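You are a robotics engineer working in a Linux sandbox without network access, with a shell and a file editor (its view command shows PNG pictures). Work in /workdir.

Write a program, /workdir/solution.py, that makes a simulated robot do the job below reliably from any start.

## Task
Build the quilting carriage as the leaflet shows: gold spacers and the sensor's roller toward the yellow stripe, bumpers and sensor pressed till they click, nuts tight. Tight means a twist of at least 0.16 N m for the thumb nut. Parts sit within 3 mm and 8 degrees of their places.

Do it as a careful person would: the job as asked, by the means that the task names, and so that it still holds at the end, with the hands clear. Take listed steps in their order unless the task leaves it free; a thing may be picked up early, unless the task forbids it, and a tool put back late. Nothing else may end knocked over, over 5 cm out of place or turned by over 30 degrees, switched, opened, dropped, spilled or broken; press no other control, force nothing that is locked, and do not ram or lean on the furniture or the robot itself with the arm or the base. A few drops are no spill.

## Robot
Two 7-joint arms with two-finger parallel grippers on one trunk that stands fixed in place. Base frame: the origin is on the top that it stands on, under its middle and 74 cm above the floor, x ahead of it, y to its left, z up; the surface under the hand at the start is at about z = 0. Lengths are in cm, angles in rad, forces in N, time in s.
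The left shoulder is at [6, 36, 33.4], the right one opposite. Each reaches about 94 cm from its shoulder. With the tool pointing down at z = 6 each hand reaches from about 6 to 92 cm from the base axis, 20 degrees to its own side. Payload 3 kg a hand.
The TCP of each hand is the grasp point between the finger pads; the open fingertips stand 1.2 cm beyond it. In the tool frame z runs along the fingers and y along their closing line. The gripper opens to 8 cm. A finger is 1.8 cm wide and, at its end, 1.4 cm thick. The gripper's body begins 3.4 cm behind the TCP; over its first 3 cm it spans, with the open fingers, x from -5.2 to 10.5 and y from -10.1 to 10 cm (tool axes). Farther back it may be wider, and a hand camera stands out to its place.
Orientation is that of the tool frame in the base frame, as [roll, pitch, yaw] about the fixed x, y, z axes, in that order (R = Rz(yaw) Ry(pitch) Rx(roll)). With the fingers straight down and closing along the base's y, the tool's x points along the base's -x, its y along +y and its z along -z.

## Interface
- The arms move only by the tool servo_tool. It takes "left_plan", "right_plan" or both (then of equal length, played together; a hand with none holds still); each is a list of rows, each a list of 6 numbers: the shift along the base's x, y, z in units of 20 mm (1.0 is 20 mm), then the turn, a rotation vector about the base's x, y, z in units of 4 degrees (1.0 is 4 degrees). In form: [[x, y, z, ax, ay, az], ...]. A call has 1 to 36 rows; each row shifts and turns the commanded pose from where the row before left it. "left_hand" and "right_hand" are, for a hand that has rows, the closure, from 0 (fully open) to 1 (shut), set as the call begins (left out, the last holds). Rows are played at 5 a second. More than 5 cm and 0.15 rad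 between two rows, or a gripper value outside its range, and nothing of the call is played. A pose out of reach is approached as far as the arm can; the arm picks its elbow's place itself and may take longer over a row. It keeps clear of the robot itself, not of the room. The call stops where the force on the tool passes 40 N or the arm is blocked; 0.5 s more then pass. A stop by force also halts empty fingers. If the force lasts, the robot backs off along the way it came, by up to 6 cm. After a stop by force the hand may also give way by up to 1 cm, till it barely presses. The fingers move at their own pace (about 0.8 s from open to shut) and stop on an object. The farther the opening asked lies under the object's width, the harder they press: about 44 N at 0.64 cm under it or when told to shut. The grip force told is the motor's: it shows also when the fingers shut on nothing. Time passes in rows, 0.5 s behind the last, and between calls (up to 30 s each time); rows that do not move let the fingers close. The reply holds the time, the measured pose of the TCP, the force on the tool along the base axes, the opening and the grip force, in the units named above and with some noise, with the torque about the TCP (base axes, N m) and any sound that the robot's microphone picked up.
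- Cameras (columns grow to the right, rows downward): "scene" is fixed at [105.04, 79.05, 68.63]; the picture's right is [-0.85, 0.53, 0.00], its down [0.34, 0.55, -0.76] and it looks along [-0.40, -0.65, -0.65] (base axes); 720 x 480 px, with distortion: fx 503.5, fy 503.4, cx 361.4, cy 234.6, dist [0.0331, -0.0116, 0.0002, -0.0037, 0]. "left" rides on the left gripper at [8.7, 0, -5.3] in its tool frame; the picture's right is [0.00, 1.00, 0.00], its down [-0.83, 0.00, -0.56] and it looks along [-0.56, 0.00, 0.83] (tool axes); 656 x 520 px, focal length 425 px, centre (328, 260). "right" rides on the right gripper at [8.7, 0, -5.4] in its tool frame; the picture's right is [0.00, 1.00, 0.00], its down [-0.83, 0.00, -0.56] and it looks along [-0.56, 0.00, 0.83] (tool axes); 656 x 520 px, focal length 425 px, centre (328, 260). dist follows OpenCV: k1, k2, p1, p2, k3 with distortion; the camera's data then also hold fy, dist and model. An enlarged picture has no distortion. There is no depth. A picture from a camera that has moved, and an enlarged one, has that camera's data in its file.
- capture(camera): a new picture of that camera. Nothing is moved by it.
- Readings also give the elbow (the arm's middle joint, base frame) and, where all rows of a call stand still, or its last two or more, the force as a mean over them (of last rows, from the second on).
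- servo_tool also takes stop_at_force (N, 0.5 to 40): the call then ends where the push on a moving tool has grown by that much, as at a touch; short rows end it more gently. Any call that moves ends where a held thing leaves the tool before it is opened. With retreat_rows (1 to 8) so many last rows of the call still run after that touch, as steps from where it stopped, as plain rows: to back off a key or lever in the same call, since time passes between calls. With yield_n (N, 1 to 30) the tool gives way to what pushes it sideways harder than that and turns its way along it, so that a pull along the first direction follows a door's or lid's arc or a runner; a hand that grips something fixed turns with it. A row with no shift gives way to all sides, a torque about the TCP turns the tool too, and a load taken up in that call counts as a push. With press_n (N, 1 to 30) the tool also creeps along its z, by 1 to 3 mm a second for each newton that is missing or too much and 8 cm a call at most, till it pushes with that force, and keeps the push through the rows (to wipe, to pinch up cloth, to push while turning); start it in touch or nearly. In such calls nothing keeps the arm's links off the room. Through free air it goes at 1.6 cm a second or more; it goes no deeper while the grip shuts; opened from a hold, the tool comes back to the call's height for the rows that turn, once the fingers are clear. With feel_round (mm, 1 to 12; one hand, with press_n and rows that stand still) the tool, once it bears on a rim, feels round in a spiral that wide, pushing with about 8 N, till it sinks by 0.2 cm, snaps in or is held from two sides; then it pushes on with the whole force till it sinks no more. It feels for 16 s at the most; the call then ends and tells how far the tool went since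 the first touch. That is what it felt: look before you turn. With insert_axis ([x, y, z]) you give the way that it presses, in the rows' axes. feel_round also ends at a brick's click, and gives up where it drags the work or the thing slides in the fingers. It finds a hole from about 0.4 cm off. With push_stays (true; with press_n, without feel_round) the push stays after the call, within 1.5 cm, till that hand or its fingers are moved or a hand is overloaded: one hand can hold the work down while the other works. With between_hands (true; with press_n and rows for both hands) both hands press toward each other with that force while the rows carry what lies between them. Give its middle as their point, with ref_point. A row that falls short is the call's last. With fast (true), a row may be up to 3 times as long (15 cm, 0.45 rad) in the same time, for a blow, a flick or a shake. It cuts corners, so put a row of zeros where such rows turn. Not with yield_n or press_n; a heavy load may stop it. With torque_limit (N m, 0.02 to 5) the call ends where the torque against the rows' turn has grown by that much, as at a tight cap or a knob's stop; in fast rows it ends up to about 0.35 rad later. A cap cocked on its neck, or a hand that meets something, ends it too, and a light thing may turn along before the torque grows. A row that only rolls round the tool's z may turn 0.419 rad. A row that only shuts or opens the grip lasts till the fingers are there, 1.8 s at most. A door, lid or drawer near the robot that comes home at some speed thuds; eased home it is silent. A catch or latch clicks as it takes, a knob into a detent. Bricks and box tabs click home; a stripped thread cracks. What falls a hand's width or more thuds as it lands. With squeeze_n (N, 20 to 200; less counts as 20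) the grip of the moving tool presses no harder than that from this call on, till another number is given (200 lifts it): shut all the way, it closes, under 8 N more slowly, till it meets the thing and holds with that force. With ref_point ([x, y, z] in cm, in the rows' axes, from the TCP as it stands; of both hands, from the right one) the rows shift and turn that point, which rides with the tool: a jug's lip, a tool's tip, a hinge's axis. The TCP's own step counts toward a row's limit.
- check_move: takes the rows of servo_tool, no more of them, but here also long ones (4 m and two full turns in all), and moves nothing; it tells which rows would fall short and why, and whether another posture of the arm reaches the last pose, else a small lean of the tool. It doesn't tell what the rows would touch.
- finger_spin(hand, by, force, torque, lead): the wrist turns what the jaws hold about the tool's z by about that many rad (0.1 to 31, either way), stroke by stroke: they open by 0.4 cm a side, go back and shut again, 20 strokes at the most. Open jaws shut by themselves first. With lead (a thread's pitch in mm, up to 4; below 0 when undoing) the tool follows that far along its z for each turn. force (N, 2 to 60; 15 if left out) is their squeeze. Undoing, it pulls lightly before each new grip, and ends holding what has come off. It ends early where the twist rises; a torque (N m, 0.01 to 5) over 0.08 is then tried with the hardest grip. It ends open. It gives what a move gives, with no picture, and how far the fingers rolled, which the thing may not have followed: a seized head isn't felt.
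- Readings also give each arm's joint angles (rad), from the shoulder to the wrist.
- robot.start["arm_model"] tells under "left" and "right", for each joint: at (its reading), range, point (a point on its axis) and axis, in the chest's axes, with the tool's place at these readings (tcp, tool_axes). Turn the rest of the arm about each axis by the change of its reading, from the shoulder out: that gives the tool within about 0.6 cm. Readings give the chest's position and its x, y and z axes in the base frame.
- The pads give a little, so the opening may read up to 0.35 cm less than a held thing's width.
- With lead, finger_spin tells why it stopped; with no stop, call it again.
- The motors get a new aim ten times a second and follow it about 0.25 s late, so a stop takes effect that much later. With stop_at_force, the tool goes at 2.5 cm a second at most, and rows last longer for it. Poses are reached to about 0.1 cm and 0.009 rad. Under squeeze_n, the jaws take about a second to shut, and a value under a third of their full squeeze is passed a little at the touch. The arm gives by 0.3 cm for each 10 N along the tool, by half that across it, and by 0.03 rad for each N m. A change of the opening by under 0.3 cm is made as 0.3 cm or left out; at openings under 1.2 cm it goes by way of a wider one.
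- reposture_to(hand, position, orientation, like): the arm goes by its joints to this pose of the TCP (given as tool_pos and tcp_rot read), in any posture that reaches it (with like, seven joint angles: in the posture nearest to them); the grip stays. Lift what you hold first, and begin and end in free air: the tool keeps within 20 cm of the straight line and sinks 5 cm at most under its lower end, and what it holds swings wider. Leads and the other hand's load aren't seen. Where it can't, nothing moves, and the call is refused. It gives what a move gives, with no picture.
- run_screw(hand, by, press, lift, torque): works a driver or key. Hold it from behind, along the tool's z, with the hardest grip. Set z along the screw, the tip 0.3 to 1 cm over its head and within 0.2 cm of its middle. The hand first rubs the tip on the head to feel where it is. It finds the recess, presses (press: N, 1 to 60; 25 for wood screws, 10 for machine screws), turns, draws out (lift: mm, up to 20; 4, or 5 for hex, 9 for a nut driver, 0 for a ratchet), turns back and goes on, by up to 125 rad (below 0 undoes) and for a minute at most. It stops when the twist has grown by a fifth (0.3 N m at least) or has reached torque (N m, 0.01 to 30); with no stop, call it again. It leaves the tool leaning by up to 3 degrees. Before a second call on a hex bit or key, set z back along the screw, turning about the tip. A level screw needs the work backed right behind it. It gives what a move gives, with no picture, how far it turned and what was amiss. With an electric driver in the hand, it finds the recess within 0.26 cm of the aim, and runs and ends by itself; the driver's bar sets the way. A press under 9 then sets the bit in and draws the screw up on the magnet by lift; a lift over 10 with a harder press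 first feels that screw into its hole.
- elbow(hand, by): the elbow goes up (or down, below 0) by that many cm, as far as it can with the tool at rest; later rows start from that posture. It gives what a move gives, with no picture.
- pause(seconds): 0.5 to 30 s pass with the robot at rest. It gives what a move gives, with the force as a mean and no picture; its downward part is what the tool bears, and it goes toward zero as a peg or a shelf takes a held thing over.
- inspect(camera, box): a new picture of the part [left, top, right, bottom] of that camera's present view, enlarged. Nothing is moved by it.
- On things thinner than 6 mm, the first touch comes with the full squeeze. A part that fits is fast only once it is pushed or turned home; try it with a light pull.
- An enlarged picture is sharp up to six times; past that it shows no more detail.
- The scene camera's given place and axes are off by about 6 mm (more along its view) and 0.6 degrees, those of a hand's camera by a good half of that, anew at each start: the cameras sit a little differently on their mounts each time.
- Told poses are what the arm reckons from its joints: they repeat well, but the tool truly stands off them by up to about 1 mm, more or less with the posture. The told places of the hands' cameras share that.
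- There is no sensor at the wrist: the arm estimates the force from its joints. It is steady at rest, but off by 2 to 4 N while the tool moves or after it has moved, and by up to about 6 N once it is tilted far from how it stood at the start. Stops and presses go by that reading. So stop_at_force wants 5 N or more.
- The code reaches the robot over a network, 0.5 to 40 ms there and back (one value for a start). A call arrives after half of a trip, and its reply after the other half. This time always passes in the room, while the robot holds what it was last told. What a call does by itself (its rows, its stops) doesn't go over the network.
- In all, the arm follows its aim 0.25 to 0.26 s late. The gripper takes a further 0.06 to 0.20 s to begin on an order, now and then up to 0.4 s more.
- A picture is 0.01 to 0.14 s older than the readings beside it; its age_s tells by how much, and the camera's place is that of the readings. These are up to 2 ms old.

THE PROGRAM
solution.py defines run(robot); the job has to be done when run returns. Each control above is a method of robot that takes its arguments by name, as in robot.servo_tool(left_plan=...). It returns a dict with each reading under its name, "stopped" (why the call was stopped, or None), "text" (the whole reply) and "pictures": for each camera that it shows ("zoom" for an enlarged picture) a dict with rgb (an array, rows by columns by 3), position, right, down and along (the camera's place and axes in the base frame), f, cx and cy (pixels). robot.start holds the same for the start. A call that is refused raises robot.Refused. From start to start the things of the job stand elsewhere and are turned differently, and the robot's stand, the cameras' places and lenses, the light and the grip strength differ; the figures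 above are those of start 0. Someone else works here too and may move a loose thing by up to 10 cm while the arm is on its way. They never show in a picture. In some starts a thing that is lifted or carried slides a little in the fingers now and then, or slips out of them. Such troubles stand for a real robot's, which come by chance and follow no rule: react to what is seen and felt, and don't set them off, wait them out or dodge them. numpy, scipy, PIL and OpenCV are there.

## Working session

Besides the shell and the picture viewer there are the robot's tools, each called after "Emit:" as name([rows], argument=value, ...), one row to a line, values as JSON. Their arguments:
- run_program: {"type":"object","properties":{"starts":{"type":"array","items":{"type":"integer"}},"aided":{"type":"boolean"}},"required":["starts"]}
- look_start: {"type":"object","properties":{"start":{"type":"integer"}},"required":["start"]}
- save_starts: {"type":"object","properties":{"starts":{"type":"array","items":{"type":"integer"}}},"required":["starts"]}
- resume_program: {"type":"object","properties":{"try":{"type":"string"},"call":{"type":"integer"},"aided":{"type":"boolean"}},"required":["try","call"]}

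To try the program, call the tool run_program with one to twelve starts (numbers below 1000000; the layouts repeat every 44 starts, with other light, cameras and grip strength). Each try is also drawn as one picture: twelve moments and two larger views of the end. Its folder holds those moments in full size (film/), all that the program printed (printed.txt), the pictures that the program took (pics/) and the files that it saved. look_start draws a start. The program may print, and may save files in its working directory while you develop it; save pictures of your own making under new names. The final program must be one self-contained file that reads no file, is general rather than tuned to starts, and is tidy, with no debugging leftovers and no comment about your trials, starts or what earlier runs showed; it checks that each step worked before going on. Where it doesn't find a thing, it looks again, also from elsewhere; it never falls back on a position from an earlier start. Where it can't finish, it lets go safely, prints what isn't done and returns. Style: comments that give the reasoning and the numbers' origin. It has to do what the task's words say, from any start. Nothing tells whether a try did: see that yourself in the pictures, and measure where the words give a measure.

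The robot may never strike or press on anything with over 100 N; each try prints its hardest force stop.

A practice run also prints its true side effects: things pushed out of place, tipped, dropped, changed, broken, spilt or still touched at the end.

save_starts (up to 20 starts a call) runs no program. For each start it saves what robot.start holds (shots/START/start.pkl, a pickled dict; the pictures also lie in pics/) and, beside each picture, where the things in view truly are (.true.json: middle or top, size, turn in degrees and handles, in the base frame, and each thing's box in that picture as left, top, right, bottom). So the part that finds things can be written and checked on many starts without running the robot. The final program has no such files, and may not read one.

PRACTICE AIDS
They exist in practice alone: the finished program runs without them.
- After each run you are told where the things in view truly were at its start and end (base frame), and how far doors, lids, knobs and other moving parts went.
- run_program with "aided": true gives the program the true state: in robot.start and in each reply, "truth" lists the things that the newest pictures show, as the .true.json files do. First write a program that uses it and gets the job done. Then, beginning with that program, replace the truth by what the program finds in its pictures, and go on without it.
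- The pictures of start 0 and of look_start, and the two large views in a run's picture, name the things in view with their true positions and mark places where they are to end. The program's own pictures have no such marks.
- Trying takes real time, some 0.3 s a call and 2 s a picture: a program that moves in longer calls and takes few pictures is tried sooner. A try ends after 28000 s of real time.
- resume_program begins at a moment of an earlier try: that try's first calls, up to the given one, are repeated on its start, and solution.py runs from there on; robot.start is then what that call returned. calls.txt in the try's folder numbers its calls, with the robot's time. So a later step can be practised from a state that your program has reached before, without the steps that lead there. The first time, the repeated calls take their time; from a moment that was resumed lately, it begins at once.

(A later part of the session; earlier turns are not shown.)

```bash
cd /workdir && cat src/i_plan.py src/k_build.py
```

```text
# ---------------------------------------------------------------- planning grips and places

LEANS = (-33, -25, -15, 0, 15, 30, 42, 51)    # beyond these the camera or the hand's back meets the table
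OVER_FLOOR = 0.16     # under the fingertips; the arm's height is good to about 1 mm
DEEPEST = 1.0         # a part's middle may lie this far beyond the TCP and still be on the pads
# How far beyond the TCP a level part is held: the fingertips must clear what it is to be seated on.
DEPTHS = {SENSOR: 0.62, BUMPER: 0.58, GOLD: 0.86, ROUND: 0.86, WHEEL: 0.66, WASHER: 0.9, NUT: 0.6}


class Grip:
    """A way to hold a part: the stance, the opening to come down with, and the part's pose in the tool frame."""

    def __init__(self, arm, part, stance, width, opening, room):
        self.arm, self.part, self.stance = arm, part, stance
        self.width, self.opening, self.room = width, opening, room
        self.held = stance.pose.inverse() @ part.pose

    def pitch(self, lean=0.0):
        """How far the part's axis tips toward the heading when the hand leans by `lean`."""
        axis = Stance(UP, 0, lean).R @ self.held.axis
        pitch = np.degrees(np.arctan2(axis[0], axis[2]))
        return wrap(2 * pitch) / 2 if self.part.kind.two_sided else pitch

    def tilt(self, lean=0.0):
        tilt = Pose(R=Stance(UP, 0, lean).R @ self.held.R).tilt
        return min(tilt, 180 - tilt) if self.part.kind.two_sided else tilt


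def stance_room(world, arm, stance, gaps, posts):
    """The least room round the fingers (at each gap) and the hand; below 0 if the stance won't do."""
    if arm.slack(stance) < 0.3:
        return -1.0
    fingers = stance.pose(np.vstack([finger_points(gap) for gap in gaps]))
    room = world.room(fingers, posts, side=0.1)
    return room if room < 0 else min(room, world.hand_room(arm, stance, posts) - 0.15)


def tip_drop(lean):
    """How far the lowest corner of a finger lies under the TCP."""
    return TIP * np.cos(np.radians(lean)) + 0.9 * abs(np.sin(np.radians(lean)))


def headings(part):
    """(yaw, width, point between the pads in the part's frame) for each line that the fingers may close along."""
    kind, pose = part.kind, part.pose
    if kind is SENSOR:
        yaw = bearing(pose.R[:, 1]) - 90
        return [(yaw + turn, kind.width, np.zeros(3)) for turn in (0, 180)]
    if min(pose.tilt, 180 - pose.tilt) < 5:
        return [(pose.yaw + turn, kind.width, np.zeros(3)) for turn in range(0, 360, kind.period or 15)]
    yaw = bearing(pose.axis)
    # A bumper is taken high on its head, so that leaning fingers clear the board when it is stood up.
    lines = [(yaw + turn, 2 * kind.radius, 0.4 * UP * (kind is BUMPER)) for turn in (0, 180)]
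    if abs(pose.tilt - 90) < 10:    # on its side, it can also be taken by its ends
        lines += [(yaw + turn, kind.above + kind.below, (kind.above - kind.below) / 2 * UP) for turn in (90, -90)]
    return lines


def grips(world, part, arms, leans=LEANS):
    """All grips on a part that leave room round the hand, each as deep as the things round it allow."""
    posts, found = world.posts(ignore=[part]), []
    for arm, (yaw, width, point), lean in itertools.product(arms, headings(part), leans):
        middle = part.pose(point)
        # A leaning finger reaches lowest with one corner, so the part is taken toward that corner.
        aside = -0.55 * np.clip(lean / 20, -1, 1)
        for depth in sorted({DEPTHS[part.kind], 0.75, 0.88, DEEPEST}):
            stance = Stance.placing(np.array([aside, 0, depth]), middle, yaw, lean)
            stance.yaw = arm.unwound(stance.p, yaw)
            if depth < DEPTHS[part.kind] or stance.p[2] - tip_drop(lean) < OVER_FLOOR - 0.03:
                continue
            rooms = [(stance_room(world, arm, stance, (width, width + play), posts), width + play) for play in (1.2, 0.6)]
            room, opening = rooms[0] if rooms[0][0] > min(0.15, rooms[1][0] - 0.01) else rooms[1]
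            if room > 0.1:
                found.append(Grip(arm, part, stance, width, opening, room))
                break
    return found


def elbow_room(world, grip):
    """How far (cm, up to 1.5) the open fingers stay from other things at their sides."""
    fingers = grip.stance.pose(finger_points(grip.opening))
    posts = world.posts(ignore=[grip.part])
    beside = np.hypot(fingers[:, None, 0] - posts[:, 0], fingers[:, None, 1] - posts[:, 1]) - posts[:, 2]
    return min(1.5, np.maximum(beside, fingers[:, None, 2] - posts[:, 3]).min())


def effort(arm, stance):
    """A small cost for far travel, for changing arms and for the ends of the reach."""
    return abs(stance.yaw - arm.stance.yaw) / 400 + 0.3 * arm.parked + 0.3 * max(0, 2.5 - arm.slack(stance))


def lean_cost(lean):
    return (lean / (33 if lean < 0 else 51)) ** 4


def stances_over(world, grip, point, leans, yaws, in_part=(0, 0, 0)):
    """(stance, room) for each way to bring a point of the held part to a point of the world."""
    posts, arm, found = world.posts(ignore=[grip.part]), grip.arm, []
    for yaw, lean in itertools.product(yaws, leans):
        stance = Stance.placing(grip.held(in_part), point, yaw, lean)
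        stance.yaw = arm.unwound(stance.p, yaw)
        found.append((stance, stance_room(world, arm, stance, (grip.width + 0.9,), posts)))
    return [(stance, room) for stance, room in found if room > 0.08]


def free_spots(world, part):
    """Points on the mat or the tray with a flat, bare round to them: (point, that round's radius)."""
    points = world.chart.points(0)[::5, ::5].reshape(-1, 3)
    on_tray = -world.boards[1].outside(points)
    on_mat = np.minimum.reduce([world.bare[::5, ::5].ravel() - 2] + [slab.outside(points) for slab in world.slabs])
    points[on_tray > 0, 2] = TRAY_TOP
    posts = world.posts(ignore=[part])
    others = (np.hypot(points[:, None, 0] - posts[:, 0], points[:, None, 1] - posts[:, 1]) - posts[:, 2]).min(1)
    radius = np.minimum.reduce([np.maximum(on_tray, on_mat), others, world.leaflet_room(points) - 4])
    return [(point, r) for point, r in zip(points, radius) if r > part.kind.radius + 2]


class Slot:
    """A place for a part: its seat on the plate, and the stud's tip or the holes by which it is sighted."""

    def __init__(self, kind, at, seat):
        self.kind, self.at, self.seat = kind, at, seat
        self.on_stud = kind not in (SENSOR, BUMPER)
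        self.entry = STUD_TOP if self.on_stud else PLATE_TOP
        self.mark = STUD if self.on_stud else holes_shape(0.34, SENSOR_HOLES) if kind is SENSOR else holes_shape(0.44)

    def pose(self, world):
        return world.plate.pose @ Pose([*self.at, self.seat + self.kind.shoulder])

    def __str__(self):
        return f"{self.kind.name} at ({self.at[0]:g}, {self.at[1]:g}) on the plate"


def leaflet_order():
    """The leaflet's steps. Each seat is the top of the part below: 1.2, 1.6 and 0.3 cm thick."""
    slots = [Slot(SENSOR, (0, 0), PLATE_TOP)] + [Slot(BUMPER, at, PLATE_TOP) for at in BUMPER_HOLES]
    slots += [Slot(GOLD if at[0] > 0 else ROUND, at, PLATE_TOP) for at in STUDS]
    return slots + [Slot(kind, at, seat) for kind, seat in ((WHEEL, 2.2), (WASHER, 3.8), (NUT, 4.1)) for at in STUDS]


def mounting_stance(world, grip, slot):
    """The best stance for seating a held part, or None."""
    arm, seated = grip.arm, slot.pose(world)
    if slot.kind is SENSOR:
        yaws = [seated.yaw - Pose(R=Stance(UP, 0).R @ grip.held.R).yaw]
    else:
        yaws = grip.stance.yaw + np.arange(0, 360, 15)
    # Raised by 3 mm, since the fingers do come close to the plate and to the parts below.
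    options = [(stance, room) for stance, room in stances_over(world, grip, seated.p + 0.3 * UP, (0,), yaws)
               if arm.slack(stance.at_height(10)) > 0.3]

    def cost(option):
        stance, room = option
        twist = stance.yaw - arm.middle_yaw(stance.p)
        return abs(stance.yaw - grip.stance.yaw) / 400 - min(room, 0.4) + abs(twist) / (100 if slot.kind is NUT else 600)

    return min(options, key=cost)[0] if options else None


def grip_cost(world, grip):
    return effort(grip.arm, grip.stance) + lean_cost(grip.stance.lean) + 3 * (grip.held.p[2] - DEPTHS[grip.part.kind]) \
        - 0.5 * elbow_room(world, grip) - 2 * min(grip.room, 0.15) + (grip.opening - grip.width < 1) * 0.4


def mounting_plans(world, part, slot, arms):
    """Grips from straight above by which a level part goes onto the plate; they have no landing."""
    if part.level:
        for grip in sorted(grips(world, part, arms, (0,)), key=lambda grip: grip_cost(world, grip)):
            if grip.held.p[2] < DEPTHS[part.kind] + 0.2 and mounting_stance(world, grip, slot):
                yield grip, None


class Landing:
    """Where a held part is to be let go: the stance, the part's pose once it has settled, and perhaps a hole."""

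    def __init__(self, stance, rest, hole=None):
        self.stance, self.rest, self.hole = stance, rest, hole


STEM_TIP = np.array([0, 0, -BUMPER.below])


def hole_landing(world, grip):
    """Stands a held bumper in a spare hole of the holder board. The stem's play lets it right itself from 20 degrees."""
    options = []
    for at in HOLDER_HOLES:
        hole = world.boards[0].pose([*at, HOLDER_TOP])
        others = world.posts(ignore=[grip.part])
        if (np.hypot(*(others[:, :2] - hole[:2]).T) - others[:, 2]).min() < 2.0:
            continue
        leans = [lean for lean in range(-38, 40, 4) if grip.tilt(lean) < 16]
        for stance, room in stances_over(world, grip, hole - 0.4 * UP, leans, range(0, 360, 15), STEM_TIP):
            cost = grip.tilt(stance.lean) / 15 - 2 * min(room, 0.6) + effort(grip.arm, stance)
            options.append((cost, len(options), Landing(stance, Pose(hole + BUMPER.shoulder * UP), hole)))
    return min(options)[2] if options else None


def steep_grips(world, part, arms):
    """Grips by which the hand can turn a bumper upright."""
    leans = [lean for lean in (51, 46, 41, 30, 15) if part.pose.tilt - lean < 52]
    return [grip for grip in grips(world, part, arms, leans) if grip.tilt(-38) < 16 or grip.tilt(0) < 40]


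def standing_plans(world, part, arms):
    """Ways to stand a lying bumper up: taken with the hand leaning far one way, put in with it leaning the other."""
    for grip in sorted(steep_grips(world, part, arms), key=lambda grip: grip.tilt(-33) / 15 - 2 * min(grip.room, 0.3) + effort(grip.arm, grip.stance)):
        landing = hole_landing(world, grip)
        if landing:
            yield grip, landing


def flat_landing(world, grip, lean, suits):
    """A free place to lay a held part with the hand at a lean; `suits` judges the part as it would then lie."""
    kind, arm = grip.part.kind, grip.arm
    spots = [(min(r, 6.5) - 0.05 * flat_distance(point, world.plate.pose.p) - 0.02 * flat_distance(point, grip.stance.p), k, point)
             for k, (point, r) in enumerate(free_spots(world, grip.part))
             if arm.slack(Stance(point + 5 * UP, arm.middle_yaw(point))) > 1 and flat_distance(point, grip.part.pose.p) > 3]
    for _, _, point in sorted(spots, reverse=True)[:60]:
        R = Stance(UP, 0, lean).R @ grip.held.R
        under_tcp = -(Stance(UP, 0, lean).R @ grip.held.p)[2]
        height = max(kind.shape.lowest(R) + 0.05, tip_drop(lean) + OVER_FLOOR - under_tcp)
        options = stances_over(world, grip, point + height * UP, (lean,), range(0, 360, 30))
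        for stance, _ in sorted(options, key=lambda option: abs(option[0].yaw - grip.stance.yaw) / 400 - 3 * min(option[1], 0.3)):
            R = stance.R @ grip.held.R
            if grip.tilt(lean) < SETTLES:
                R = turn_z(Pose(R=R).yaw)
            rest = Pose(point + kind.shape.lowest(R) * UP, R)
            if arm.slack(stance.shifted(5 * UP)) > 0.5 and suits(rest):
                return Landing(stance, rest)
    return None


SETTLES = 20    # let go within this of level, a part falls level; the first to topple is a nut, at about 35 degrees


def relaying_plans(world, part, arms, suits):
    """Ways to lay a part in a free place, turned toward level as far as two leans of the hand allow."""
    options = []
    for grip in grips(world, part, arms):
        cost = grip_cost(world, grip)
        for lean in [grip.stance.lean] if part.kind is BUMPER else range(-34, 52, 5):
            left = grip.tilt(lean)
            options.append((cost + lean_cost(lean) + (left / 15 if left < SETTLES else 6 + left / 30), len(options), grip, lean))
    tried = {}
    for _, _, grip, lean in sorted(options):
        key = (grip.arm.side, round(lean / 15), grip.tilt(lean) < SETTLES, round(grip.pitch(lean) / 45))
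        if tried.get(key, 0) < 3:
            tried[key] = tried.get(key, 0) + 1
            landing = flat_landing(world, grip, lean, suits)
            if landing:
                yield grip, landing


def plans(world, part, slot, arms, all_arms):
    """(grip, landing) pairs that bring a part nearer to its slot, the best first. No slot: just out of the way."""
    def suits(rest):
        """Whether the next step could be made from there."""
        actual, part.pose = part.pose, rest
        try:
            if slot is None:
                return True
            if part.level:
                return any(mounting_plans(world, part, slot, all_arms))
            return part.kind is not BUMPER or any(grip.room > 0.2 for grip in steep_grips(world, part, all_arms))
        finally:
            part.pose = actual

    if slot is not None:
        yield from mounting_plans(world, part, slot, arms)
        if part.kind is BUMPER and not part.level:
            yield from standing_plans(world, part, arms)
    yield from relaying_plans(world, part, arms, suits)
# ---------------------------------------------------------------- getting about and looking round

def fit_plate(view, guess, loosely=False):
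    """The plate's pose from one wide picture, or None; `loosely` while the camera's own pose is in doubt."""
    play = (1, 1, 0.6, 1, 1, 2) if loosely else (1, 1, 0.05, 0.05, 0.05, 2)
    reaches = (0.7, 0.6, 0.5, 0.4, 0.3, 0.2, 0.15, 0.1, 0.08)
    # With an edge out of the picture a rough pose can be 1 cm off, so the fit starts from several places.
    starts = [(0, 0, 0), (0, 1, 0), (0, -1, 0), (1, 0, 0), (-1, 0, 0), (0, 0, 0.6), (0, 0, -0.6)][:7 if loosely else 5]
    fits = [fit_pose([view], PLATE, rough @ Pose(by), play, reaches=reaches)
            for rough in (guess, spot_plate([view])) if rough is not None for by in starts]
    support, pose = max(((edge_support([view], PLATE, fit), fit) for fit in fits), key=lambda item: item[0])
    log("plate", round(support, 2), pose.p, round(pose.yaw, 2))
    return pose if support > (0.65 if loosely else 0.5) else None


def solve_mount(sightings):
    """The camera's correction and the plate's pose that make (told camera, plate, doubt) sightings agree."""
    def plate(x):
        return Pose(x[6:9], spin([x[10], x[11], 0]) @ turn_z(x[9]))

    def misses(x):
        out = [x[:3] / 0.35, x[3:6] / 0.006, x[8:9] / 0.1, x[10:] / 0.003]    # the stated play of mounts and arms
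        for told, seen, doubt in sightings:
            miss = plate(x).inverse() @ told @ Pose(x[:3], spin(x[3:6])) @ told.inverse() @ seen
            out += [miss.p / doubt, Rotation.from_matrix(miss.R).as_rotvec() / 0.002]
        return np.concatenate(out)

    x = least_squares(misses, np.r_[np.zeros(6), sightings[0][1].p, sightings[0][1].yaw, 0, 0], x_scale="jac").x
    x = least_squares(misses, x, x_scale="jac", loss="soft_l1").x
    log("calib", x.round(3), np.abs(misses(x)[9:]).max().round(2), len(sightings))
    if np.abs(misses(x)[9:]).max() > 10:
        raise Trouble("the plate did not stay put while a camera was calibrated")
    return Pose(x[:3], spin(x[3:6])), Pose(x[6:9], turn_z(x[9]))


class Rig:
    """The two arms at the table. One works at a time while the other waits at its side."""

    def __init__(self, robot):
        self.robot = robot
        self.arms = [Arm(robot, "left"), Arm(robot, "right")]
        self.world = None
        self.grip = None    # on what is being carried
        self.tours = 0

    def park(self, arm):
        if not arm.parked:
            aside = Stance(arm.shoulder * [1, 1, 0] + [33, 22 * arm.sign, 34], 20 * arm.sign)
            arm.move(self.world.route(arm, aside) or [arm.stance.at_height(36), aside])
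            arm.parked = True

    def go(self, arm, goal, opening=None):
        """Takes a hand to a stance, if there is a way there."""
        for other in self.arms:
            if other is not arm:
                self.park(other)
        path = self.world.route(arm, goal, [self.grip.part] if self.grip else [])
        if path is not None:
            arm.move(path, opening)
        return path is not None

    def face(self, point, distance, leans=(10, 25, -10, 45, -25), unlike=()):
        """Aims a hand camera at a point, with the least moving and from another side than the views `unlike`."""
        options, posts = [], self.world.posts()
        for arm, yaw, (rank, lean) in itertools.product(self.arms, range(0, 360, 20), enumerate(leans)):
            # The fingers hide the picture's foot, so the point is put a little above its middle.
            stance = Stance.placing(CAMERA_AT + distance * (CAMERA_LOOKS + [0.1, 0, 0.07]), point, yaw, lean)
            stance.yaw = arm.unwound(stance.p, yaw)
            eye = stance.pose(CAMERA_AT)
            if arm.slack(stance) > 0.5 and all(angle_between(eye - point, view.camera.p - point) > 18 for view in unlike) \
                    and self.world.hand_room(arm, stance, posts) > 1.5:
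                cost = abs(stance.yaw - arm.stance.yaw) / 6 + flat_distance(stance.p, arm.stance.p) / 3 + 20 * rank
                options.append((cost + 12 * arm.parked + 4 * max(0, 4 - arm.slack(stance)), len(options), arm, stance))
        refusals = dict.fromkeys(self.arms, 0)
        for _, _, arm, stance in sorted(options):
            if refusals[arm] < 4 and self.go(arm, stance):
                return arm
            refusals[arm] += 1
        raise Trouble("no hand camera gets a view of the place")

    def find_plate(self):
        """Finds the plate in the start's pictures, else in new ones from higher up."""
        plate = spot_plate([View(picture) for picture in self.robot.start["pictures"].values()])
        for out in (0, 10, -8):
            if plate is not None:
                break
            views = [View(self.robot.capture(camera="scene")["pictures"]["scene"])]
            for arm in self.arms:
                arm.move([arm.stance.at_height(38), Stance([42 + out, 8 + 24 * arm.sign, 42], -20 * arm.sign, 10)])
                views.append(arm.look())
            plate = spot_plate(views)
        if plate is None:
            raise Trouble("the carriage plate is not to be seen")
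        self.world = World(plate)

    def check_plate(self):
        """Measures the plate anew, for it is not fixed."""
        world, views = self.world, []
        for distance in (28, 28, 38):
            views.append(self.face(world.on_plate((0, 0), 2), distance, unlike=views).look())
            pose = fit_plate(views[-1], world.plate.pose)
            if pose is not None:
                return world.move_plate(Pose(pose.p * [1, 1, 0], turn_z(pose.yaw)))
        raise Trouble("the carriage plate is not to be seen")

    def calibrate(self, arm):
        """Finds how the camera truly sits on the hand.

        The hand turns over the plate about its own axis. That moves the last joint alone, so the
        arm's errors stay the same; two leaning views, in which they do not, tell the camera's height.
        """
        over, views, sightings = self.world.on_plate((0, 0), 17), [], []
        for turn, lean in ((-130, 0), (-45, 0), (45, 0), (130, 0), (130, 22), (130, -18)):
            stance = Stance(over, arm.middle_yaw(over) - turn * arm.sign, lean)
            if self.go(arm, stance.shifted(0.3 * lean * heading(stance.yaw))):
                views.append(arm.look())
                pose = fit_plate(views[-1], sightings[-1][1] if sightings else self.world.plate.pose, loosely=True)
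                if pose is not None:
                    sightings.append((views[-1].told, pose, 0.06 if lean else 0.015))
        if len(sightings) < 4:
            raise Trouble(f"too few views of the plate to calibrate the {arm.side} camera")
        arm.correction, plate = solve_mount(sightings)
        arm.mat = np.median([view.mat for view in views], 0)
        # The plate lies on z = 0, so the height found for it is the arm's own error.
        arm.bias = arm.bias - plate.p[2] * UP
        arm.read(arm.reply)
        arm.take_stock()
        self.world.plate.pose = Pose(plate.p * [1, 1, 0], plate.R)

    def tour(self):
        """Pictures of the whole working area, about 13 px to the cm; each tour looks from other places."""
        views, offset = [], ((0, 0), (3, 8), (-4, -7))[self.tours % 3]
        self.tours += 1
        for k, y in enumerate((42, 15, -12, -39)):
            for x in ((-11, 10) if k % 2 else (10, -11)):
                try:
                    point = self.world.on_plate(np.add((x, y), offset), 0)
                    views.append(self.face(point, 33, leans=(22, 8, -10, 40, -25)).look())
                except Trouble as trouble:
                    print(f"one place was left out of the tour: {trouble}")
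        return views

    def survey(self):
        """Looks over the table and lists what is on it."""
        world, views = self.world, self.tour()
        world.boards = [find_board(views, world, HOLDER, HOLDER_HALF, HOLDER_TOP, 1),
                        find_board(views, world, TRAY, TRAY_HALF, TRAY_TOP, -1)]
        world.leaflet = find_leaflet(views, world)
        world.chart = table_chart(world, 2)
        world.bare, world.cloth = bare_mat(views, world.chart), cloth_map(views, world.chart)
        world.parts = find_parts(views, world)
        log("survey", [(part.kind.name[:4], round(float(part.score), 2), part.pose.p[:2].round().tolist()) for part in world.parts if part.score > 0.3])
```

```bash
cd /workdir && cat src/l_job.py; cat tools.py util.py mont.py t7.py; ls runs
```

```text
# ---------------------------------------------------------------- handling the parts

class Missing(Trouble):
    """A part is not where it was believed to be."""


class Job(Rig):
    def close_look(self, arm, part, views, reach):
        """Adds a close picture of a part to `views` and locates the part in them. Gives the score."""
        near = part.pose.p
        views.append(arm.look(near, part.kind.radius + reach + 0.5))
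        score, pose = locate(views, part.kind, near, self.world, reach, part.pose if part.located else None)
        log("look", part.kind.name, round(score, 2), pose.p, round(pose.tilt), len(views))
        show(views[-1], [(part.kind.shape, pose)], "look")
        return score, pose

    def examine(self, part):
        """Measures a part, and its close neighbours, since the fingers must pass between them."""
        views = []
        # A clear sighting scores 1.1 to 1.5 and bare ground under 0.6. Steel on its rim needs a second side.
        for needed in (1.05, 0.8, 0.75):
            arm = self.face(part.pose.p, 19, unlike=views)
            score, pose = self.close_look(arm, part, views, 1.6)
            if score > needed or (score < 0.55 and len(views) > 1):
                break
        if score <= needed:
            self.world.parts.remove(part)
            raise Missing(f"no {part.kind.name} where one was expected")
        part.pose, part.located, part.doubtful = pose, True, False
        for other in self.world.parts:
            gap = flat_distance(other.pose.p, pose.p) - other.kind.radius - part.kind.radius
            if not other.located and not other.doubtful and gap < 2.6:
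                score, found = self.close_look(arm, other, [], 1.6)
                if score > 1.0:
                    other.pose, other.located = found, True

    def take(self, part, slot):
        """Picks a part up, with a last look from just above it. Gives the landing planned for it, if any."""
        arms = self.arms
        for _ in range(3):
            for grip, landing in itertools.islice(plans(self.world, part, slot, arms, self.arms), 8):
                above = grip.stance.shifted(5 * UP)
                log("plan", grip.arm.side, grip.stance.p, round(grip.stance.yaw), grip.stance.lean, grip.opening, round(grip.room, 2), landing and (landing.stance.p, round(landing.stance.yaw), landing.stance.lean, round(grip.tilt(landing.stance.lean)), landing.hole))
                if self.go(grip.arm, above, grip.opening) and grip.arm.can_follow([grip.stance]):
                    break
            else:
                raise Blocked(f"the fingers cannot get at a {part.kind.name}")
            arm, before = grip.arm, part.pose
            score, pose = self.close_look(arm, part, [], 0.6)
            if score < 0.6:
                self.world.parts.remove(part)
                raise Missing(f"a {part.kind.name} has been moved")
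            # On its rim steel shows little from some sides; then the first measure stands.
            if score > 0.9:
                part.pose = pose
            turned = min(angle_between(part.pose.axis, sign * before.axis) for sign in (1, -1))
            if np.linalg.norm(part.pose.p - before.p) < 0.3 and turned < 7:
                break
        else:
            raise Trouble(f"a {part.kind.name} does not lie still")
        goal = grip.stance.shifted(part.pose.p - before.p)
        arm.approach(goal, (2.6, 1.9))
        if arm.feel(goal) and arm.pose.p[2] > goal.p[2] + 0.25:
            raise Trouble(f"the fingers met something on the way down to a {part.kind.name}")
        self.close_on(grip)
        return landing

    def close_on(self, grip):
        arm, part = grip.arm, grip.part
        planned = grip.held.p[1]
        grip.held = arm.pose.inverse() @ part.pose
        grip.held.p[1] = planned    # the fingers centre it between them
        arm.set_fingers(0)
        # The pads give by up to 0.35 cm; a hexagon may turn from its corners onto its flats.
        if not min(grip.width, part.kind.width) - 0.4 < arm.gap < grip.width + 0.2:
            raise Missing(f"the fingers did not close on a {part.kind.name}")
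        self.grip = grip
        arm.move([arm.stance.shifted(1.2 * UP)], shift=0.4)
        arm.move([arm.stance.shifted(2.5 * UP)], shift=1.2)

    def check_grip(self, view):
        """Measures how the part sits in the fingers, for it may have slid."""
        grip, shape, tool = self.grip, self.grip.part.kind.shape, view.tool
        if grip.arm.gap < grip.width - 0.7:
            raise Missing(f"a {grip.part.kind.name} has left the fingers")

        def fit(slid, pitch, play):
            held = Pose(grip.held.p + slid, spin([0, np.radians(pitch), 0]) @ grip.held.R)
            pose = fit_pose([view], shape, tool @ held, play, frame=tool.R)
            return edge_support([view], shape, pose), pose

        support, pose = fit(np.zeros(3), 0, (0.1, 0.06, 0.04, 1, 3, 3))
        others = [fit(np.array([x, 0, z]), pitch, (0.2, 0.06, 0.2, 2, 8, 3))
                  for x in (-0.3, 0, 0.3) for z in (-0.25, 0, 0.25, 0.5) for pitch in (-15, 0, 15)]
        best = max(others, key=lambda item: item[0])
        log("grip", round(support, 2), (tool.inverse() @ pose).p - grip.held.p, round(angle_between(pose.axis, (tool @ grip.held).axis), 1), "alt", round(best[0], 2), (tool.inverse() @ best[1]).p - grip.held.p, round(angle_between(best[1].axis, (tool @ grip.held).axis), 1))
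        if best[0] > support + 0.07:
            support, pose = best
        if support < 0.45:
            raise Trouble(f"a {grip.part.kind.name} cannot be made out in the fingers")
        grip.held = tool.inverse() @ pose

    def sight(self, mark, pose):
        """One picture of the held part and of a stud's tip or a hole under it. Gives where that is."""
        arm = self.grip.arm
        view = arm.look((arm.pose(self.grip.held.p) + pose.p) / 2, 3.8)
        self.check_grip(view)
        fits = [fit_pose([view], mark, pose.shifted([x, y, 0]), (0.3, 0.3, 0.01, 0.01, 0.01, 0.01))
                for x in (0, -0.25, 0.25) for y in (0, -0.25, 0.25)]
        support, found = max(((edge_support([view], mark, fit), fit) for fit in fits), key=lambda item: item[0])
        log("sight", round(support, 2), found.p - pose.p)
        show(view, [(self.grip.part.kind.shape, arm.pose @ self.grip.held), (mark, found)], "sight")
        if support < 0.5:
            raise Trouble("a stud or hole is not where it was")
        return found.p

    def let_go(self, rest):
        """Opens the fingers just clear of the part and lifts them off."""
        grip, arm = self.grip, self.grip.arm
        arm.set_fingers(grip.width + 0.9)
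        grip.part.pose, self.grip = rest, None
        arm.move([arm.stance.shifted(1.5 * UP)], shift=0.5)
        arm.move([arm.stance.shifted(3.5 * UP)])

    def set_down(self, landing):
        grip, arm, goal = self.grip, self.grip.arm, landing.stance
        if not self.go(arm, goal.shifted(3 * UP)):
            raise Trouble("there is no way to the place for setting a part down")
        if landing.hole is not None:
            hole = self.sight(holes_shape(0.475), Pose(landing.hole))
            goal = Stance.placing(grip.held(STEM_TIP), hole, goal.yaw, goal.lean)
            if grip.tilt(goal.lean) > 25:
                raise Trouble("a bumper has turned in the fingers")
            arm.approach(goal, (1.0, 0.55, 0.25))
            if arm.feel(goal.shifted(-0.5 * UP), step=0.15) and arm.pose.p[2] > goal.p[2] - 0.15:
                raise Trouble("a bumper's stem missed the holder's hole")
        else:
            arm.approach(goal, (1.0,))
            arm.feel(goal, step=0.2)
        self.let_go(landing.rest)

    def choose(self, slot):
        """The handiest part for a slot; the table is looked over anew if there is none."""
        for fresh in (False, True):
            if fresh:
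                self.survey()
            parts = [part for part in self.world.parts if part.kind is slot.kind and (fresh or not part.doubtful)]
            if parts:
                return min(parts, key=lambda part: part.failures + 1.5 * part.doubtful + 2 * max(0, 0.6 - part.score)
                           - 0.5 * part.located + flat_distance(part.pose.p, slot.pose(self.world).p) / 60)
        raise Trouble(f"no {slot.kind.name} is to be seen")

    def fetch(self, slot):
        """Gets a part into the fingers, level and ready for its slot; it is laid down anew as often as that takes."""
        part = self.choose(slot)
        try:
            for _ in range(5):
                self.examine(part)
                landing = self.take(part, slot)
                if landing is None:
                    return
                self.set_down(landing)
            raise Trouble(f"a {slot.kind.name} would not lie level")
        except Trouble:
            part.failures += 1
            raise

    def mount(self, slot):
        grip, arm, kind, world = self.grip, self.grip.arm, slot.kind, self.world
        stance, low = mounting_stance(world, grip, slot), np.array([0, 0, -kind.below])
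        mark = world.plate.pose @ Pose([*slot.at, slot.entry])
        # The camera looks under the part at about 45 degrees, so that hovers a good radius over the mark.
        hover = 2.5 if kind is SENSOR else max(2.0, kind.radius + 0.8)
        if stance is None or not self.go(arm, Stance.placing(grip.held(low), mark.p + hover * UP, stance.yaw)):
            raise Trouble(f"there is no way to the place of the {slot}")
        point = self.sight(slot.mark, mark)
        if grip.tilt() > 12:
            raise Trouble(f"a {kind.name} has turned in the fingers")
        lean = -grip.pitch() if grip.tilt() > 3 else 0
        yaw = stance.yaw + (wrap(mark.yaw - (arm.pose @ grip.held).yaw) if kind is SENSOR else 0)
        entry = Stance.placing(grip.held(low), point, yaw, lean)
        seated = entry.shifted((slot.seat - slot.entry + kind.shoulder - kind.below) * UP)
        arm.approach(entry, (1.0, 0.55, 0.25))
        if kind is NUT:
            self.screw_on(entry, seated)
        else:
            self.slide_in(entry, seated, min(0.9, entry.p[2] - seated.p[2] - 0.25))
            if slot.on_stud:
                # The fingertips stop 1.5 mm over what lies below; a washer falls the last of the way.
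                arm.feel(arm.stance.at_height(max(seated.p[2] + 0.03, slot.seat + TIP + 0.15)))
            else:
                self.press_home(seated)
        self.let_go(slot.pose(world))
        world.parts.remove(grip.part)
        world.fitted.append(grip.part)
        self.verify(arm, slot, grip.part)

    def slide_in(self, entry, seated, depth):
        """Lowers the part into its hole or onto its stud, feeling round if it lands on the rim."""
        arm = self.grip.arm
        if arm.feel(entry.shifted(-depth * UP), step=0.15) and arm.pose.p[2] > entry.p[2] - 0.3:
            arm.play([arm.aim] * 3, press_n=8, feel_round=4)
            log(short(arm.reply))
            arm.take_stock()
            if arm.pose.p[2] > entry.p[2] - 0.3:
                raise Trouble(f"a {self.grip.part.kind.name} did not find its place")

    def press_home(self, seated):
        """Presses till the catch snaps. The arm gives 0.3 cm for each 10 N, so the aim lies under the seat."""
        arm = self.grip.arm
        for force in (30, 38):
            arm.feel(arm.stance.at_height(seated.p[2] - 1.9), force, step=0.15)
            if arm.heard("snap", "click"):
                break
        else:
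            raise Trouble(f"the {self.grip.part.kind.name} did not click")
        if not arm.reply["stopped"]:
            arm.move([arm.stance.at_height(arm.pose.p[2] + 0.1)])

    def screw_on(self, entry, seated):
        arm = self.grip.arm
        arm.feel(entry.shifted(-0.8 * UP), step=0.15)
        log("nut touch", arm.pose.p[2] - entry.p[2])
        for k in range(8):
            arm.read(self.robot.finger_spin(hand=arm.side, by=20, lead=1.25, torque=0.25, force=15))
            arm.take_stock()
            log("spin", arm.pose.p - seated.p, arm.gap, short(arm.reply))
            show(arm.look(arm.pose([0, 0, 0.8]), 2.5), [(NUT.shape, arm.pose @ self.grip.held)], "spun")
            if "twist" in arm.reply["text"]:
                break

    def verify(self, arm, slot, part):
        seated = slot.pose(self.world)
        view = arm.look(seated.p, slot.kind.radius + 1.2)
        fits = [fit_pose([view], slot.kind.shape, seated @ Pose(z * UP, turn_z(turn)), (0.08, 0.08, 0.3, 2, 2, 10))
                for z in (0, 0.3, 0.6) for turn in ((0, 20, 40) if slot.kind is GOLD else (0,))]
        support, pose = max(((edge_support([view], slot.kind.shape, fit), fit) for fit in fits), key=lambda item: item[0])
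        log("VERIFY", slot, round(support, 2), pose.p - seated.p, round(pose.tilt, 1))
        show(view, [(slot.kind.shape, pose)], "verify")

    def recover(self, trouble):
        """Gets the hands empty and clear after a step went wrong."""
        grip = self.grip
        if grip is not None and grip.arm.gap < grip.width - 0.7:
            self.world.parts.remove(grip.part)
            self.grip = None
        for arm in self.arms:
            if arm.pose.p[2] < 8.5:
                if self.grip is None or self.grip.arm is not arm:
                    arm.set_fingers(max(arm.opening, min(arm.gap + 1, FULL_GAP)))
                arm.move([arm.stance.at_height(9)], shift=1)
        if self.grip is not None:
            lean = min(range(-30, 41, 10), key=lambda lean: abs(lean) if grip.part.kind is BUMPER else grip.tilt(lean))
            self.set_down(flat_landing(self.world, grip, lean, lambda rest: True))
        if isinstance(trouble, Missing) or grip is not None:
            self.check_plate()
            self.survey()

    def build(self):
        self.find_plate()
        for arm in self.arms[::-1]:
            self.calibrate(arm)
        self.survey()
        for slot in leaflet_order():
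            for _ in range(6):
                try:
                    log("=====", slot, self.arms[0].reply["time_s"], round(time.time() - T0))
                    self.fetch(slot)
                    self.mount(slot)
                    break
                except Trouble as trouble:
                    log("TROUBLE", trouble)
                    self.recover(trouble)
            else:
                log("GIVEUP", slot)
                return
        for arm in self.arms:
            self.park(arm)
        log("DONE", round(time.time() - T0))


class Blocked(Trouble):
    """There is no room for the fingers."""


def run(robot):
    Job(robot).build()
import pickle,json,time,glob,sys
import numpy as np, cv2
exec(''.join(open(f).read() for f in sorted(glob.glob('/workdir/src/[a-w]_*.py'))))
np.set_printoptions(suppress=True,precision=3,linewidth=170)
def mkview(rgb,p,R,f,tp=None,tR=None,c=(328,260),corr=Pose(),gap=8):
    return View(dict(rgb=rgb,position=p,right=R[:,0],down=R[:,1],along=R[:,2],f=f,cx=c[0],cy=c[1]),corr,None if tp is None else Pose(tp,tR),gap)
def overlay(v,items,up=1,color=(0,255,255)):
    im=cv2.resize(v.rgb,None,fx=up,fy=up,interpolation=cv2.INTER_CUBIC)
    for shape,pose in items:
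        e=shape.outline(pose.local(v.camera.p)); P=pose(e[:,:3]); P=P[v.shows(P)]
        for u in v.project(P): cv2.circle(im,tuple(((u+.5)*up*4-2).astype(int)),4,color,-1,shift=2)
    return im
def sheet(ims,cols,path='/workdir/pics/m.png',size=None):
    if size: ims=[cv2.resize(i,size,interpolation=cv2.INTER_AREA) for i in ims]
    ims=list(ims)+[0*ims[0]]*(-len(ims)%cols)
    cv2.imwrite(path,np.vstack([np.hstack(ims[i:i+cols]) for i in range(0,len(ims),cols)])[...,::-1])
def label(im,t,y=14): 
    cv2.putText(im,str(t),(3,y),0,0.45,(0,0,0),3); cv2.putText(im,str(t),(3,y),0,0.45,(255,255,0),1); return im
import json,numpy as np,cv2
from PIL import Image
def load(f):
    f=f.replace('.png','')
    d=json.load(open(f+'.json')); d={k:(np.array(v) if isinstance(v,list) else v) for k,v in d.items()}
    d['rgb']=np.array(Image.open(f+'.png').convert('RGB')); return d
def ray(c,u,v):
    d=c['along']+c['right']*(u-c['cx'])/c['f']+c['down']*(v-c['cy'])/c['f']; return d/np.linalg.norm(d)
def atz(c,u,v,z):
    d=ray(c,u,v); return c['position']+d*(z-c['position'][2])/d[2]
def tri(*obs):
    A=0;b=0
    for c,u,v in obs:
        d=ray(c,u,v); P=np.eye(3)-np.outer(d,d); A=A+P; b=b+P@c['position']
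    return np.linalg.solve(A,b)
import sys,glob
from PIL import Image,ImageDraw
def mont(fs,out,cols=4,scale=1.0,crop=None):
    ims=[Image.open(f).convert('RGB') for f in fs]
    if crop: ims=[i.crop(crop) for i in ims]
    w,h=[int(x*scale) for x in ims[0].size]
    M=Image.new('RGB',(cols*w,-(-len(ims)//cols)*h))
    for i,im in enumerate(ims):
        im=im.resize((w,h),Image.LANCZOS); ImageDraw.Draw(im).text((2,2),fs[i].split('/')[-1][:-4],fill='yellow')
        M.paste(im,((i%cols)*w,(i//cols)*h))
    M.save(out)
if __name__=='__main__':
    mont(sys.argv[3:],'pics/m.png',int(sys.argv[1]),float(sys.argv[2]))
from t6 import *
import tools; tools.log=lambda *a:None
class FakeRobot:
    class Refused(Exception): pass
    def __init__(s,st): s.start=pickle.load(open(f'shots/{st}/start.pkl','rb'))
for st in sys.argv[1:]:
    w,items=loadclose(st); d=pickle.load(open(f'runs/012_start{st}/tour.pkl','rb')); T=[V(v) for v in d['views']]
    w.chart=table_chart(w,2); w.bare=bare_mat(T,w.chart); w.cloth=cloth_map(T,w.chart)
    P=find_parts(T,w)
    arms=[Arm(FakeRobot(st),s) for s in ('left','right')]
    w.parts=[Part(k,locate([a],k,p,w)[1],located=True) for k,p,a,b in items]
    for part in w.parts:
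        if part.level and part.kind in (NUT,WASHER,SENSOR): continue
        slot=[s for s in leaflet_order() if s.kind is part.kind][0]; t=time.time()
        g,l=next(plans(w,part,slot,arms,arms),(None,None))
        print(st,part.kind.name[:6],part.pose.p.round(1),round(part.pose.tilt),'->',g and (g.arm.side,round(g.stance.yaw),g.stance.lean,round(float(g.opening),1),round(float(g.room),2),round(float(g.held.p[2]),2)),l and (l.stance.p.round(1),round(l.stance.yaw),l.stance.lean,round(g.tilt(l.stance.lean)),l.hole is not None),f'{time.time()-t:.1f}s')
002_start1
005_start0
006_start0
007_start0
008_start0
009_start0
009_start7
010_start25
011_start25
011_start42
012_start0
012_start10
012_start25
012_start3
012_start42
012_start7
013_start0
014_start44
014_start88
015_start25
015_start44
015_start7
```

```bash
cd /workdir && ls runs/015_start25 runs/015_start44 | grep -v jpg; grep -v "^   [lr] \|^    \[v\|^plate\|^leaflet\|^survey" runs/015_start25/log.txt | cut -c1-200 | head -120; tail -5 runs/015_start44/calls.txt | cut -c1-200
```

```text
runs/015_start25:
calls.txt
film
film.png
log.txt
pics
printed.txt
solution.py

runs/015_start44:
calls.txt
film
film.png
log.txt
pics
printed.txt
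solution.py
calib [-0.11 -0.05 -0.07 -0.    0.   -0.   55.86 14.95  0.    0.13  0.   -0.  ] 1.55 5
calib [ 0.16  0.04 -0.66  0.01 -0.    0.   55.87 14.93 -0.07  0.2   0.   -0.  ] 1.58 6
===== sensor at (0, 0) on the plate 70.9 92
look sensor 1.34 [49.72 47.23  2.05] 0 1
look thumb nut 1.13 [44.   47.78  2.57] 57 1
plan left [49.72 47.23  2.67] 0 0.0 5.6000000000000005 0.2 None
look sensor 1.18 [49.88 47.26  2.07] 0 1
grip 0.8 [-0.01 -0.07 -0.01] 1.1 alt 0.9 [-0.17 -0.02  0.13] 2.8
sight 0.97 [ 0.04 -0.01  0.  ]
(['the left tool went since the first touch: [0.32, 0.04, -0.57]', 'stopped in row 3 (left hand): it sank and bears again, or is held from two sides; the commanded pose is now the measured one'], ['st
VERIFY sensor at (0, 0) on the plate 0.89 [ 0.01 -0.01  0.14] 0.2
===== bumper at (0, -11.6) on the plate 111.4 160
look bumper 1.13 [41.05 27.7   1.  ] 90 1
plan left [40.41 27.63  1.67] -174 -15.0 3.2 0.86 (array([ 59.31, -10.18,   2.52]), 0, -15.0, 90, None)
look bumper 0.23 [41.2  27.84  1.  ] 90 1
TROUBLE a bumper has been moved
===== bumper at (0, -11.6) on the plate 149.4 230
look bumper 1.28 [39.36 33.07  1.  ] 90 1
plan left [39.25 32.65  1.67] -159 -15.0 3.7 0.44 (array([ 58.5 , -10.67,   2.52]), -150, -15.0, 90, None)
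look bumper 1.36 [39.31 33.08  1.01] 91 1
look bumper 1.32 [ 58.64 -10.28   1.8 ] 90 1
plan left [58.32 -9.72  2.47] -61 15.0 3.2 0.21 (array([ 61.04, -12.1 ,   2.52]), -90, 15.0, 90, None)
look bumper 1.28 [ 58.69 -10.33   1.8 ] 90 1
TROUBLE the fingers met something on the way down to a bumper
===== bumper at (0, -11.6) on the plate 194.0 303
look bumper 1.27 [ 58.69 -10.29   1.8 ] 90 1
plan left [58.37 -9.73  2.47] -60 15.0 3.2 0.21 (array([ 61.04, -12.1 ,   2.52]), -90, 15.0, 90, None)
look bumper 1.3 [ 58.7  -10.31   1.8 ] 90 1
TROUBLE the fingers met something on the way down to a bumper
===== bumper at (0, -11.6) on the plate 204.6 320
look bumper 1.31 [60.92 58.83  1.  ] 90 1
plan left [61.35 58.9   1.8 ] 9 46.0 3.2 0.51 (array([58.47, 47.65,  2.92]), -60, -38.0, 6, array([58.76, 47.14,  1.21]))
plan left [61.28 58.89  1.8 ] 9 41.0 3.2 0.92 (array([58.55, 47.5 ,  2.89]), -60, -38.0, 11, array([58.76, 47.14,  1.21]))
look bumper 1.34 [60.94 58.88  1.  ] 90 1
grip 0.75 [-0.01 -0.04 -0.01] 0.6 alt 0.75 [ 0.01 -0.03 -0.03] 0.6
sight 0.98 [-0.01  0.08 -0.  ]
look bumper 1.34 [58.85 47.11  2.1 ] 0 1
plan left [58.85 47.11  2.68] -60 0.0 3.2 0.21 None
look bumper 1.25 [58.83 47.11  2.1 ] 0 1
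grip 0.81 [ 0.02 -0.03 -0.02] 0.8 alt 0.82 [ 0.09 -0.03 -0.07] 0.7
sight 1.0 [ 0.03 -0.03 -0.  ]
VERIFY bumper at (0, -11.6) on the plate 0.81 [-0.01 -0.04  0.03] 0.3
===== bumper at (0, 11.6) on the plate 262.0 425
look bumper 1.3 [ 58.66 -10.29   1.8 ] 90 1
plan left [58.34 -9.72  2.47] -61 15.0 3.2 0.21 (array([ 61.04, -12.1 ,   2.52]), -90, 15.0, 90, None)
look bumper 1.31 [ 58.69 -10.32   1.8 ] 90 1
TROUBLE the fingers met something on the way down to a bumper
===== bumper at (0, 11.6) on the plate 273.5 443
look bumper 1.3 [ 58.68 -10.28   1.8 ] 90 1
plan left [58.36 -9.72  2.47] -60 15.0 3.2 0.21 (array([ 61.04, -12.1 ,   2.52]), -90, 15.0, 90, None)
look bumper 1.26 [ 58.7  -10.31   1.8 ] 90 1
TROUBLE the fingers met something on the way down to a bumper
===== bumper at (0, 11.6) on the plate 284.3 462
look bumper 1.29 [ 58.68 -10.3    1.8 ] 90 1
plan left [58.36 -9.73  2.47] -60 15.0 3.2 0.21 (array([ 61.04, -12.1 ,   2.52]), -90, 15.0, 90, None)
look bumper 1.21 [ 58.67 -10.32   1.8 ] 90 1
TROUBLE the left arm fell short: stopped in row 10 (left hand): the arm was blocked (upper arm on something outside); the commanded pose is now the measured one
===== bumper at (0, 11.6) on the plate 335.4 561
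look bumper 1.31 [ 61.09 -12.77   1.8 ] 90 1
plan right [ 60.79 -12.27   2.58] -59 30.0 3.2 0.16 (array([ 59.16, -10.41,   2.63]), 150, 30.0, 90, None)
look bumper 1.3 [ 61.11 -12.81   1.8 ] 90 1
look bumper 1.32 [ 58.7  -10.13   1.8 ] 90 1
plan right [ 59.2  -10.43   2.58] 150 30.0 3.2 0.23 (array([ 61.66, -12.33,   2.63]), 210, 30.0, 90, None)
look bumper 1.25 [ 58.71 -10.16   1.8 ] 90 1
look bumper 1.31 [ 61.08 -12.69   1.8 ] 90 1
plan left [ 61.64 -12.37   2.47] 29 -15.0 3.2 0.21 (array([59.21, -9.8 ,  2.52]), 30, -15.0, 90, None)
look bumper 1.35 [ 61.16 -12.66   1.8 ] 90 1
TROUBLE the fingers met something on the way down to a bumper
===== bumper at (0, 11.6) on the plate 414.9 670
look bumper 1.38 [ 61.14 -12.66   1.8 ] 90 1
plan left [ 61.71 -12.34   2.47] 29 -15.0 3.2 0.21 (array([59.21, -9.8 ,  2.52]), 30, -15.0, 90, None)
look bumper 1.33 [ 61.15 -12.67   1.8 ] 90 1
look bumper 1.37 [ 58.65 -10.3    1.8 ] 90 1
plan left [ 59.01 -10.07   2.6 ] 33 46.0 3.2 0.27 (array([64.06, 47.69,  2.9 ]), -60, -38.0, 6, array([64.36, 47.18,  1.2 ]))
look bumper 1.35 [ 58.64 -10.26   1.8 ] 90 1
grip 0.35 [ 0.06 -0.01  0.01] 2.4 alt 0.86 [ 0.   -0.04  0.29] 2.5
sight 0.98 [-0.    0.01 -0.  ]
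look bumper 1.34 [64.38 47.11  2.1 ] 0 1
plan left [64.38 47.11  2.68] -60 0.0 3.2 0.21 None
look bumper 1.24 [64.37 47.08  2.1 ] 0 1
grip 0.77 [ 0.07 -0.04  0.04] 1.2 alt 0.81 [-0.03 -0.04  0.12] 1.8
sight 1.0 [ 0.07 -0.12 -0.  ]
(['the left tool went since the first touch: [-0.22, -0.05, -0.32]', 'hardest press of base, trunk or arm so far: 45 N', 'stops so far: 7', 'stopped in row 3 (left hand): it sank and bears again, or i
VERIFY bumper at (0, 11.6) on the plate 0.22 [-0.05 -0.01  0.26] 0.8
===== gold spacer at (5.5, 7.5) on the plate 491.9 808
look gold spacer 1.45 [ 50.13 -11.73   1.4 ] 0 1
plan left [ 50.13 -11.73   2.26] -42 0.0 3.2 0.19 None
look gold spacer 1.43 [ 50.17 -11.73   1.4 ] 0 1
TROUBLE the left arm fell short: stopped in row 3 (left hand): the held thing left the tool; the commanded pose is now the measured one
===== gold spacer at (5.5, 7.5) on the plate 531.7 869
look gold spacer 1.49 [ 49.98 -11.69   1.4 ] 0 1
plan left [ 49.98 -11.69   2.26] -162 0.0 3.2 0.19 None
look gold spacer 1.42 [ 49.97 -11.71   1.4 ] 0 1
grip 0.97 [-0.01  0.08 -0.02] 0.1 alt 0.97 [ 0.01  0.08 -0.03] 0.2
sight 0.86 [-0.03 -0.04  0.  ]
VERIFY gold spacer at (5.5, 7.5) on the plate 0.87 [-0.03 -0.08  0.01] 0.3
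===== gold spacer at (5.5, -7.5) on the plate 562.1 920
look gold spacer 1.36 [ 32.85 -13.4    0.6 ] 0 1
plan right [ 32.83 -13.26   1.67] 98 -15.0 3.2 0.29 (array([ 53.05, -10.36,   2.54]), 90, -14.0, 1, None)
look gold spacer 1.46 [ 32.77 -13.27   0.61] 0 1
look gold spacer 1.42 [ 52.94 -10.6    1.4 ] 0 1
plan right [ 52.94 -10.6    2.26] 90 0.0 3.2 0.19 None
look gold spacer 1.39 [ 52.95 -10.57   1.4 ] 0 1
grip 0.97 [-0.    0.02 -0.02] 0.1 alt 0.98 [ 0.07  0.02 -0.07] 0.5
sight 0.85 [-0.04 -0.   -0.  ]
VERIFY gold spacer at (5.5, -7.5) on the plate 0.77 [-0.02  0.01  0.15] 0.6
===== round spacer at (-5.5, 7.5) on the plate 574.8 1004
look round spacer 1.37 [ 47.25 -19.54   1.4 ] 0 1
plan right [ 47.25 -19.54   2.26] 15 0.0 3.2 0.19 None
look round spacer 1.19 [ 47.32 -19.57   1.39] 0 1
grip 0.95 [-0.01 -0.05 -0.01] 0.5 alt 0.95 [ 0.01 -0.05 -0.02] 0.6
sight 0.76 [-0.04 -0.03  0.  ]
VERIFY round spacer at (-5.5, 7.5) on the plate 0.85 [ 0.01  0.06 -0.01] 0.9
===== round spacer at (-5.5, -7.5) on the plate 574.8 1047
look round spacer 1.1 [ 70.46 -19.22   1.04] 36 1
plan right [ 70.42 -19.22   2.06] 5 30.0 3.2 0.15 (array([ 59.94, -10.52,   2.32]), 0, -4.0, 2, None)
look round spacer 1.02 [ 70.45 -19.23   1.03] 36 1
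look round spacer 1.34 [ 60.62 -10.5    1.4 ] 0 1
plan right [ 60.62 -10.5    2.26] 7 0.0 3.2 0.19 None
look round spacer 1.22 [ 60.66 -10.5    1.4 ] 0 1
646 894.0 s servo_tool
647 894.0 s inspect
648 894.5 s check_move
649 899.6 s servo_tool
650 899.6 s inspect
```

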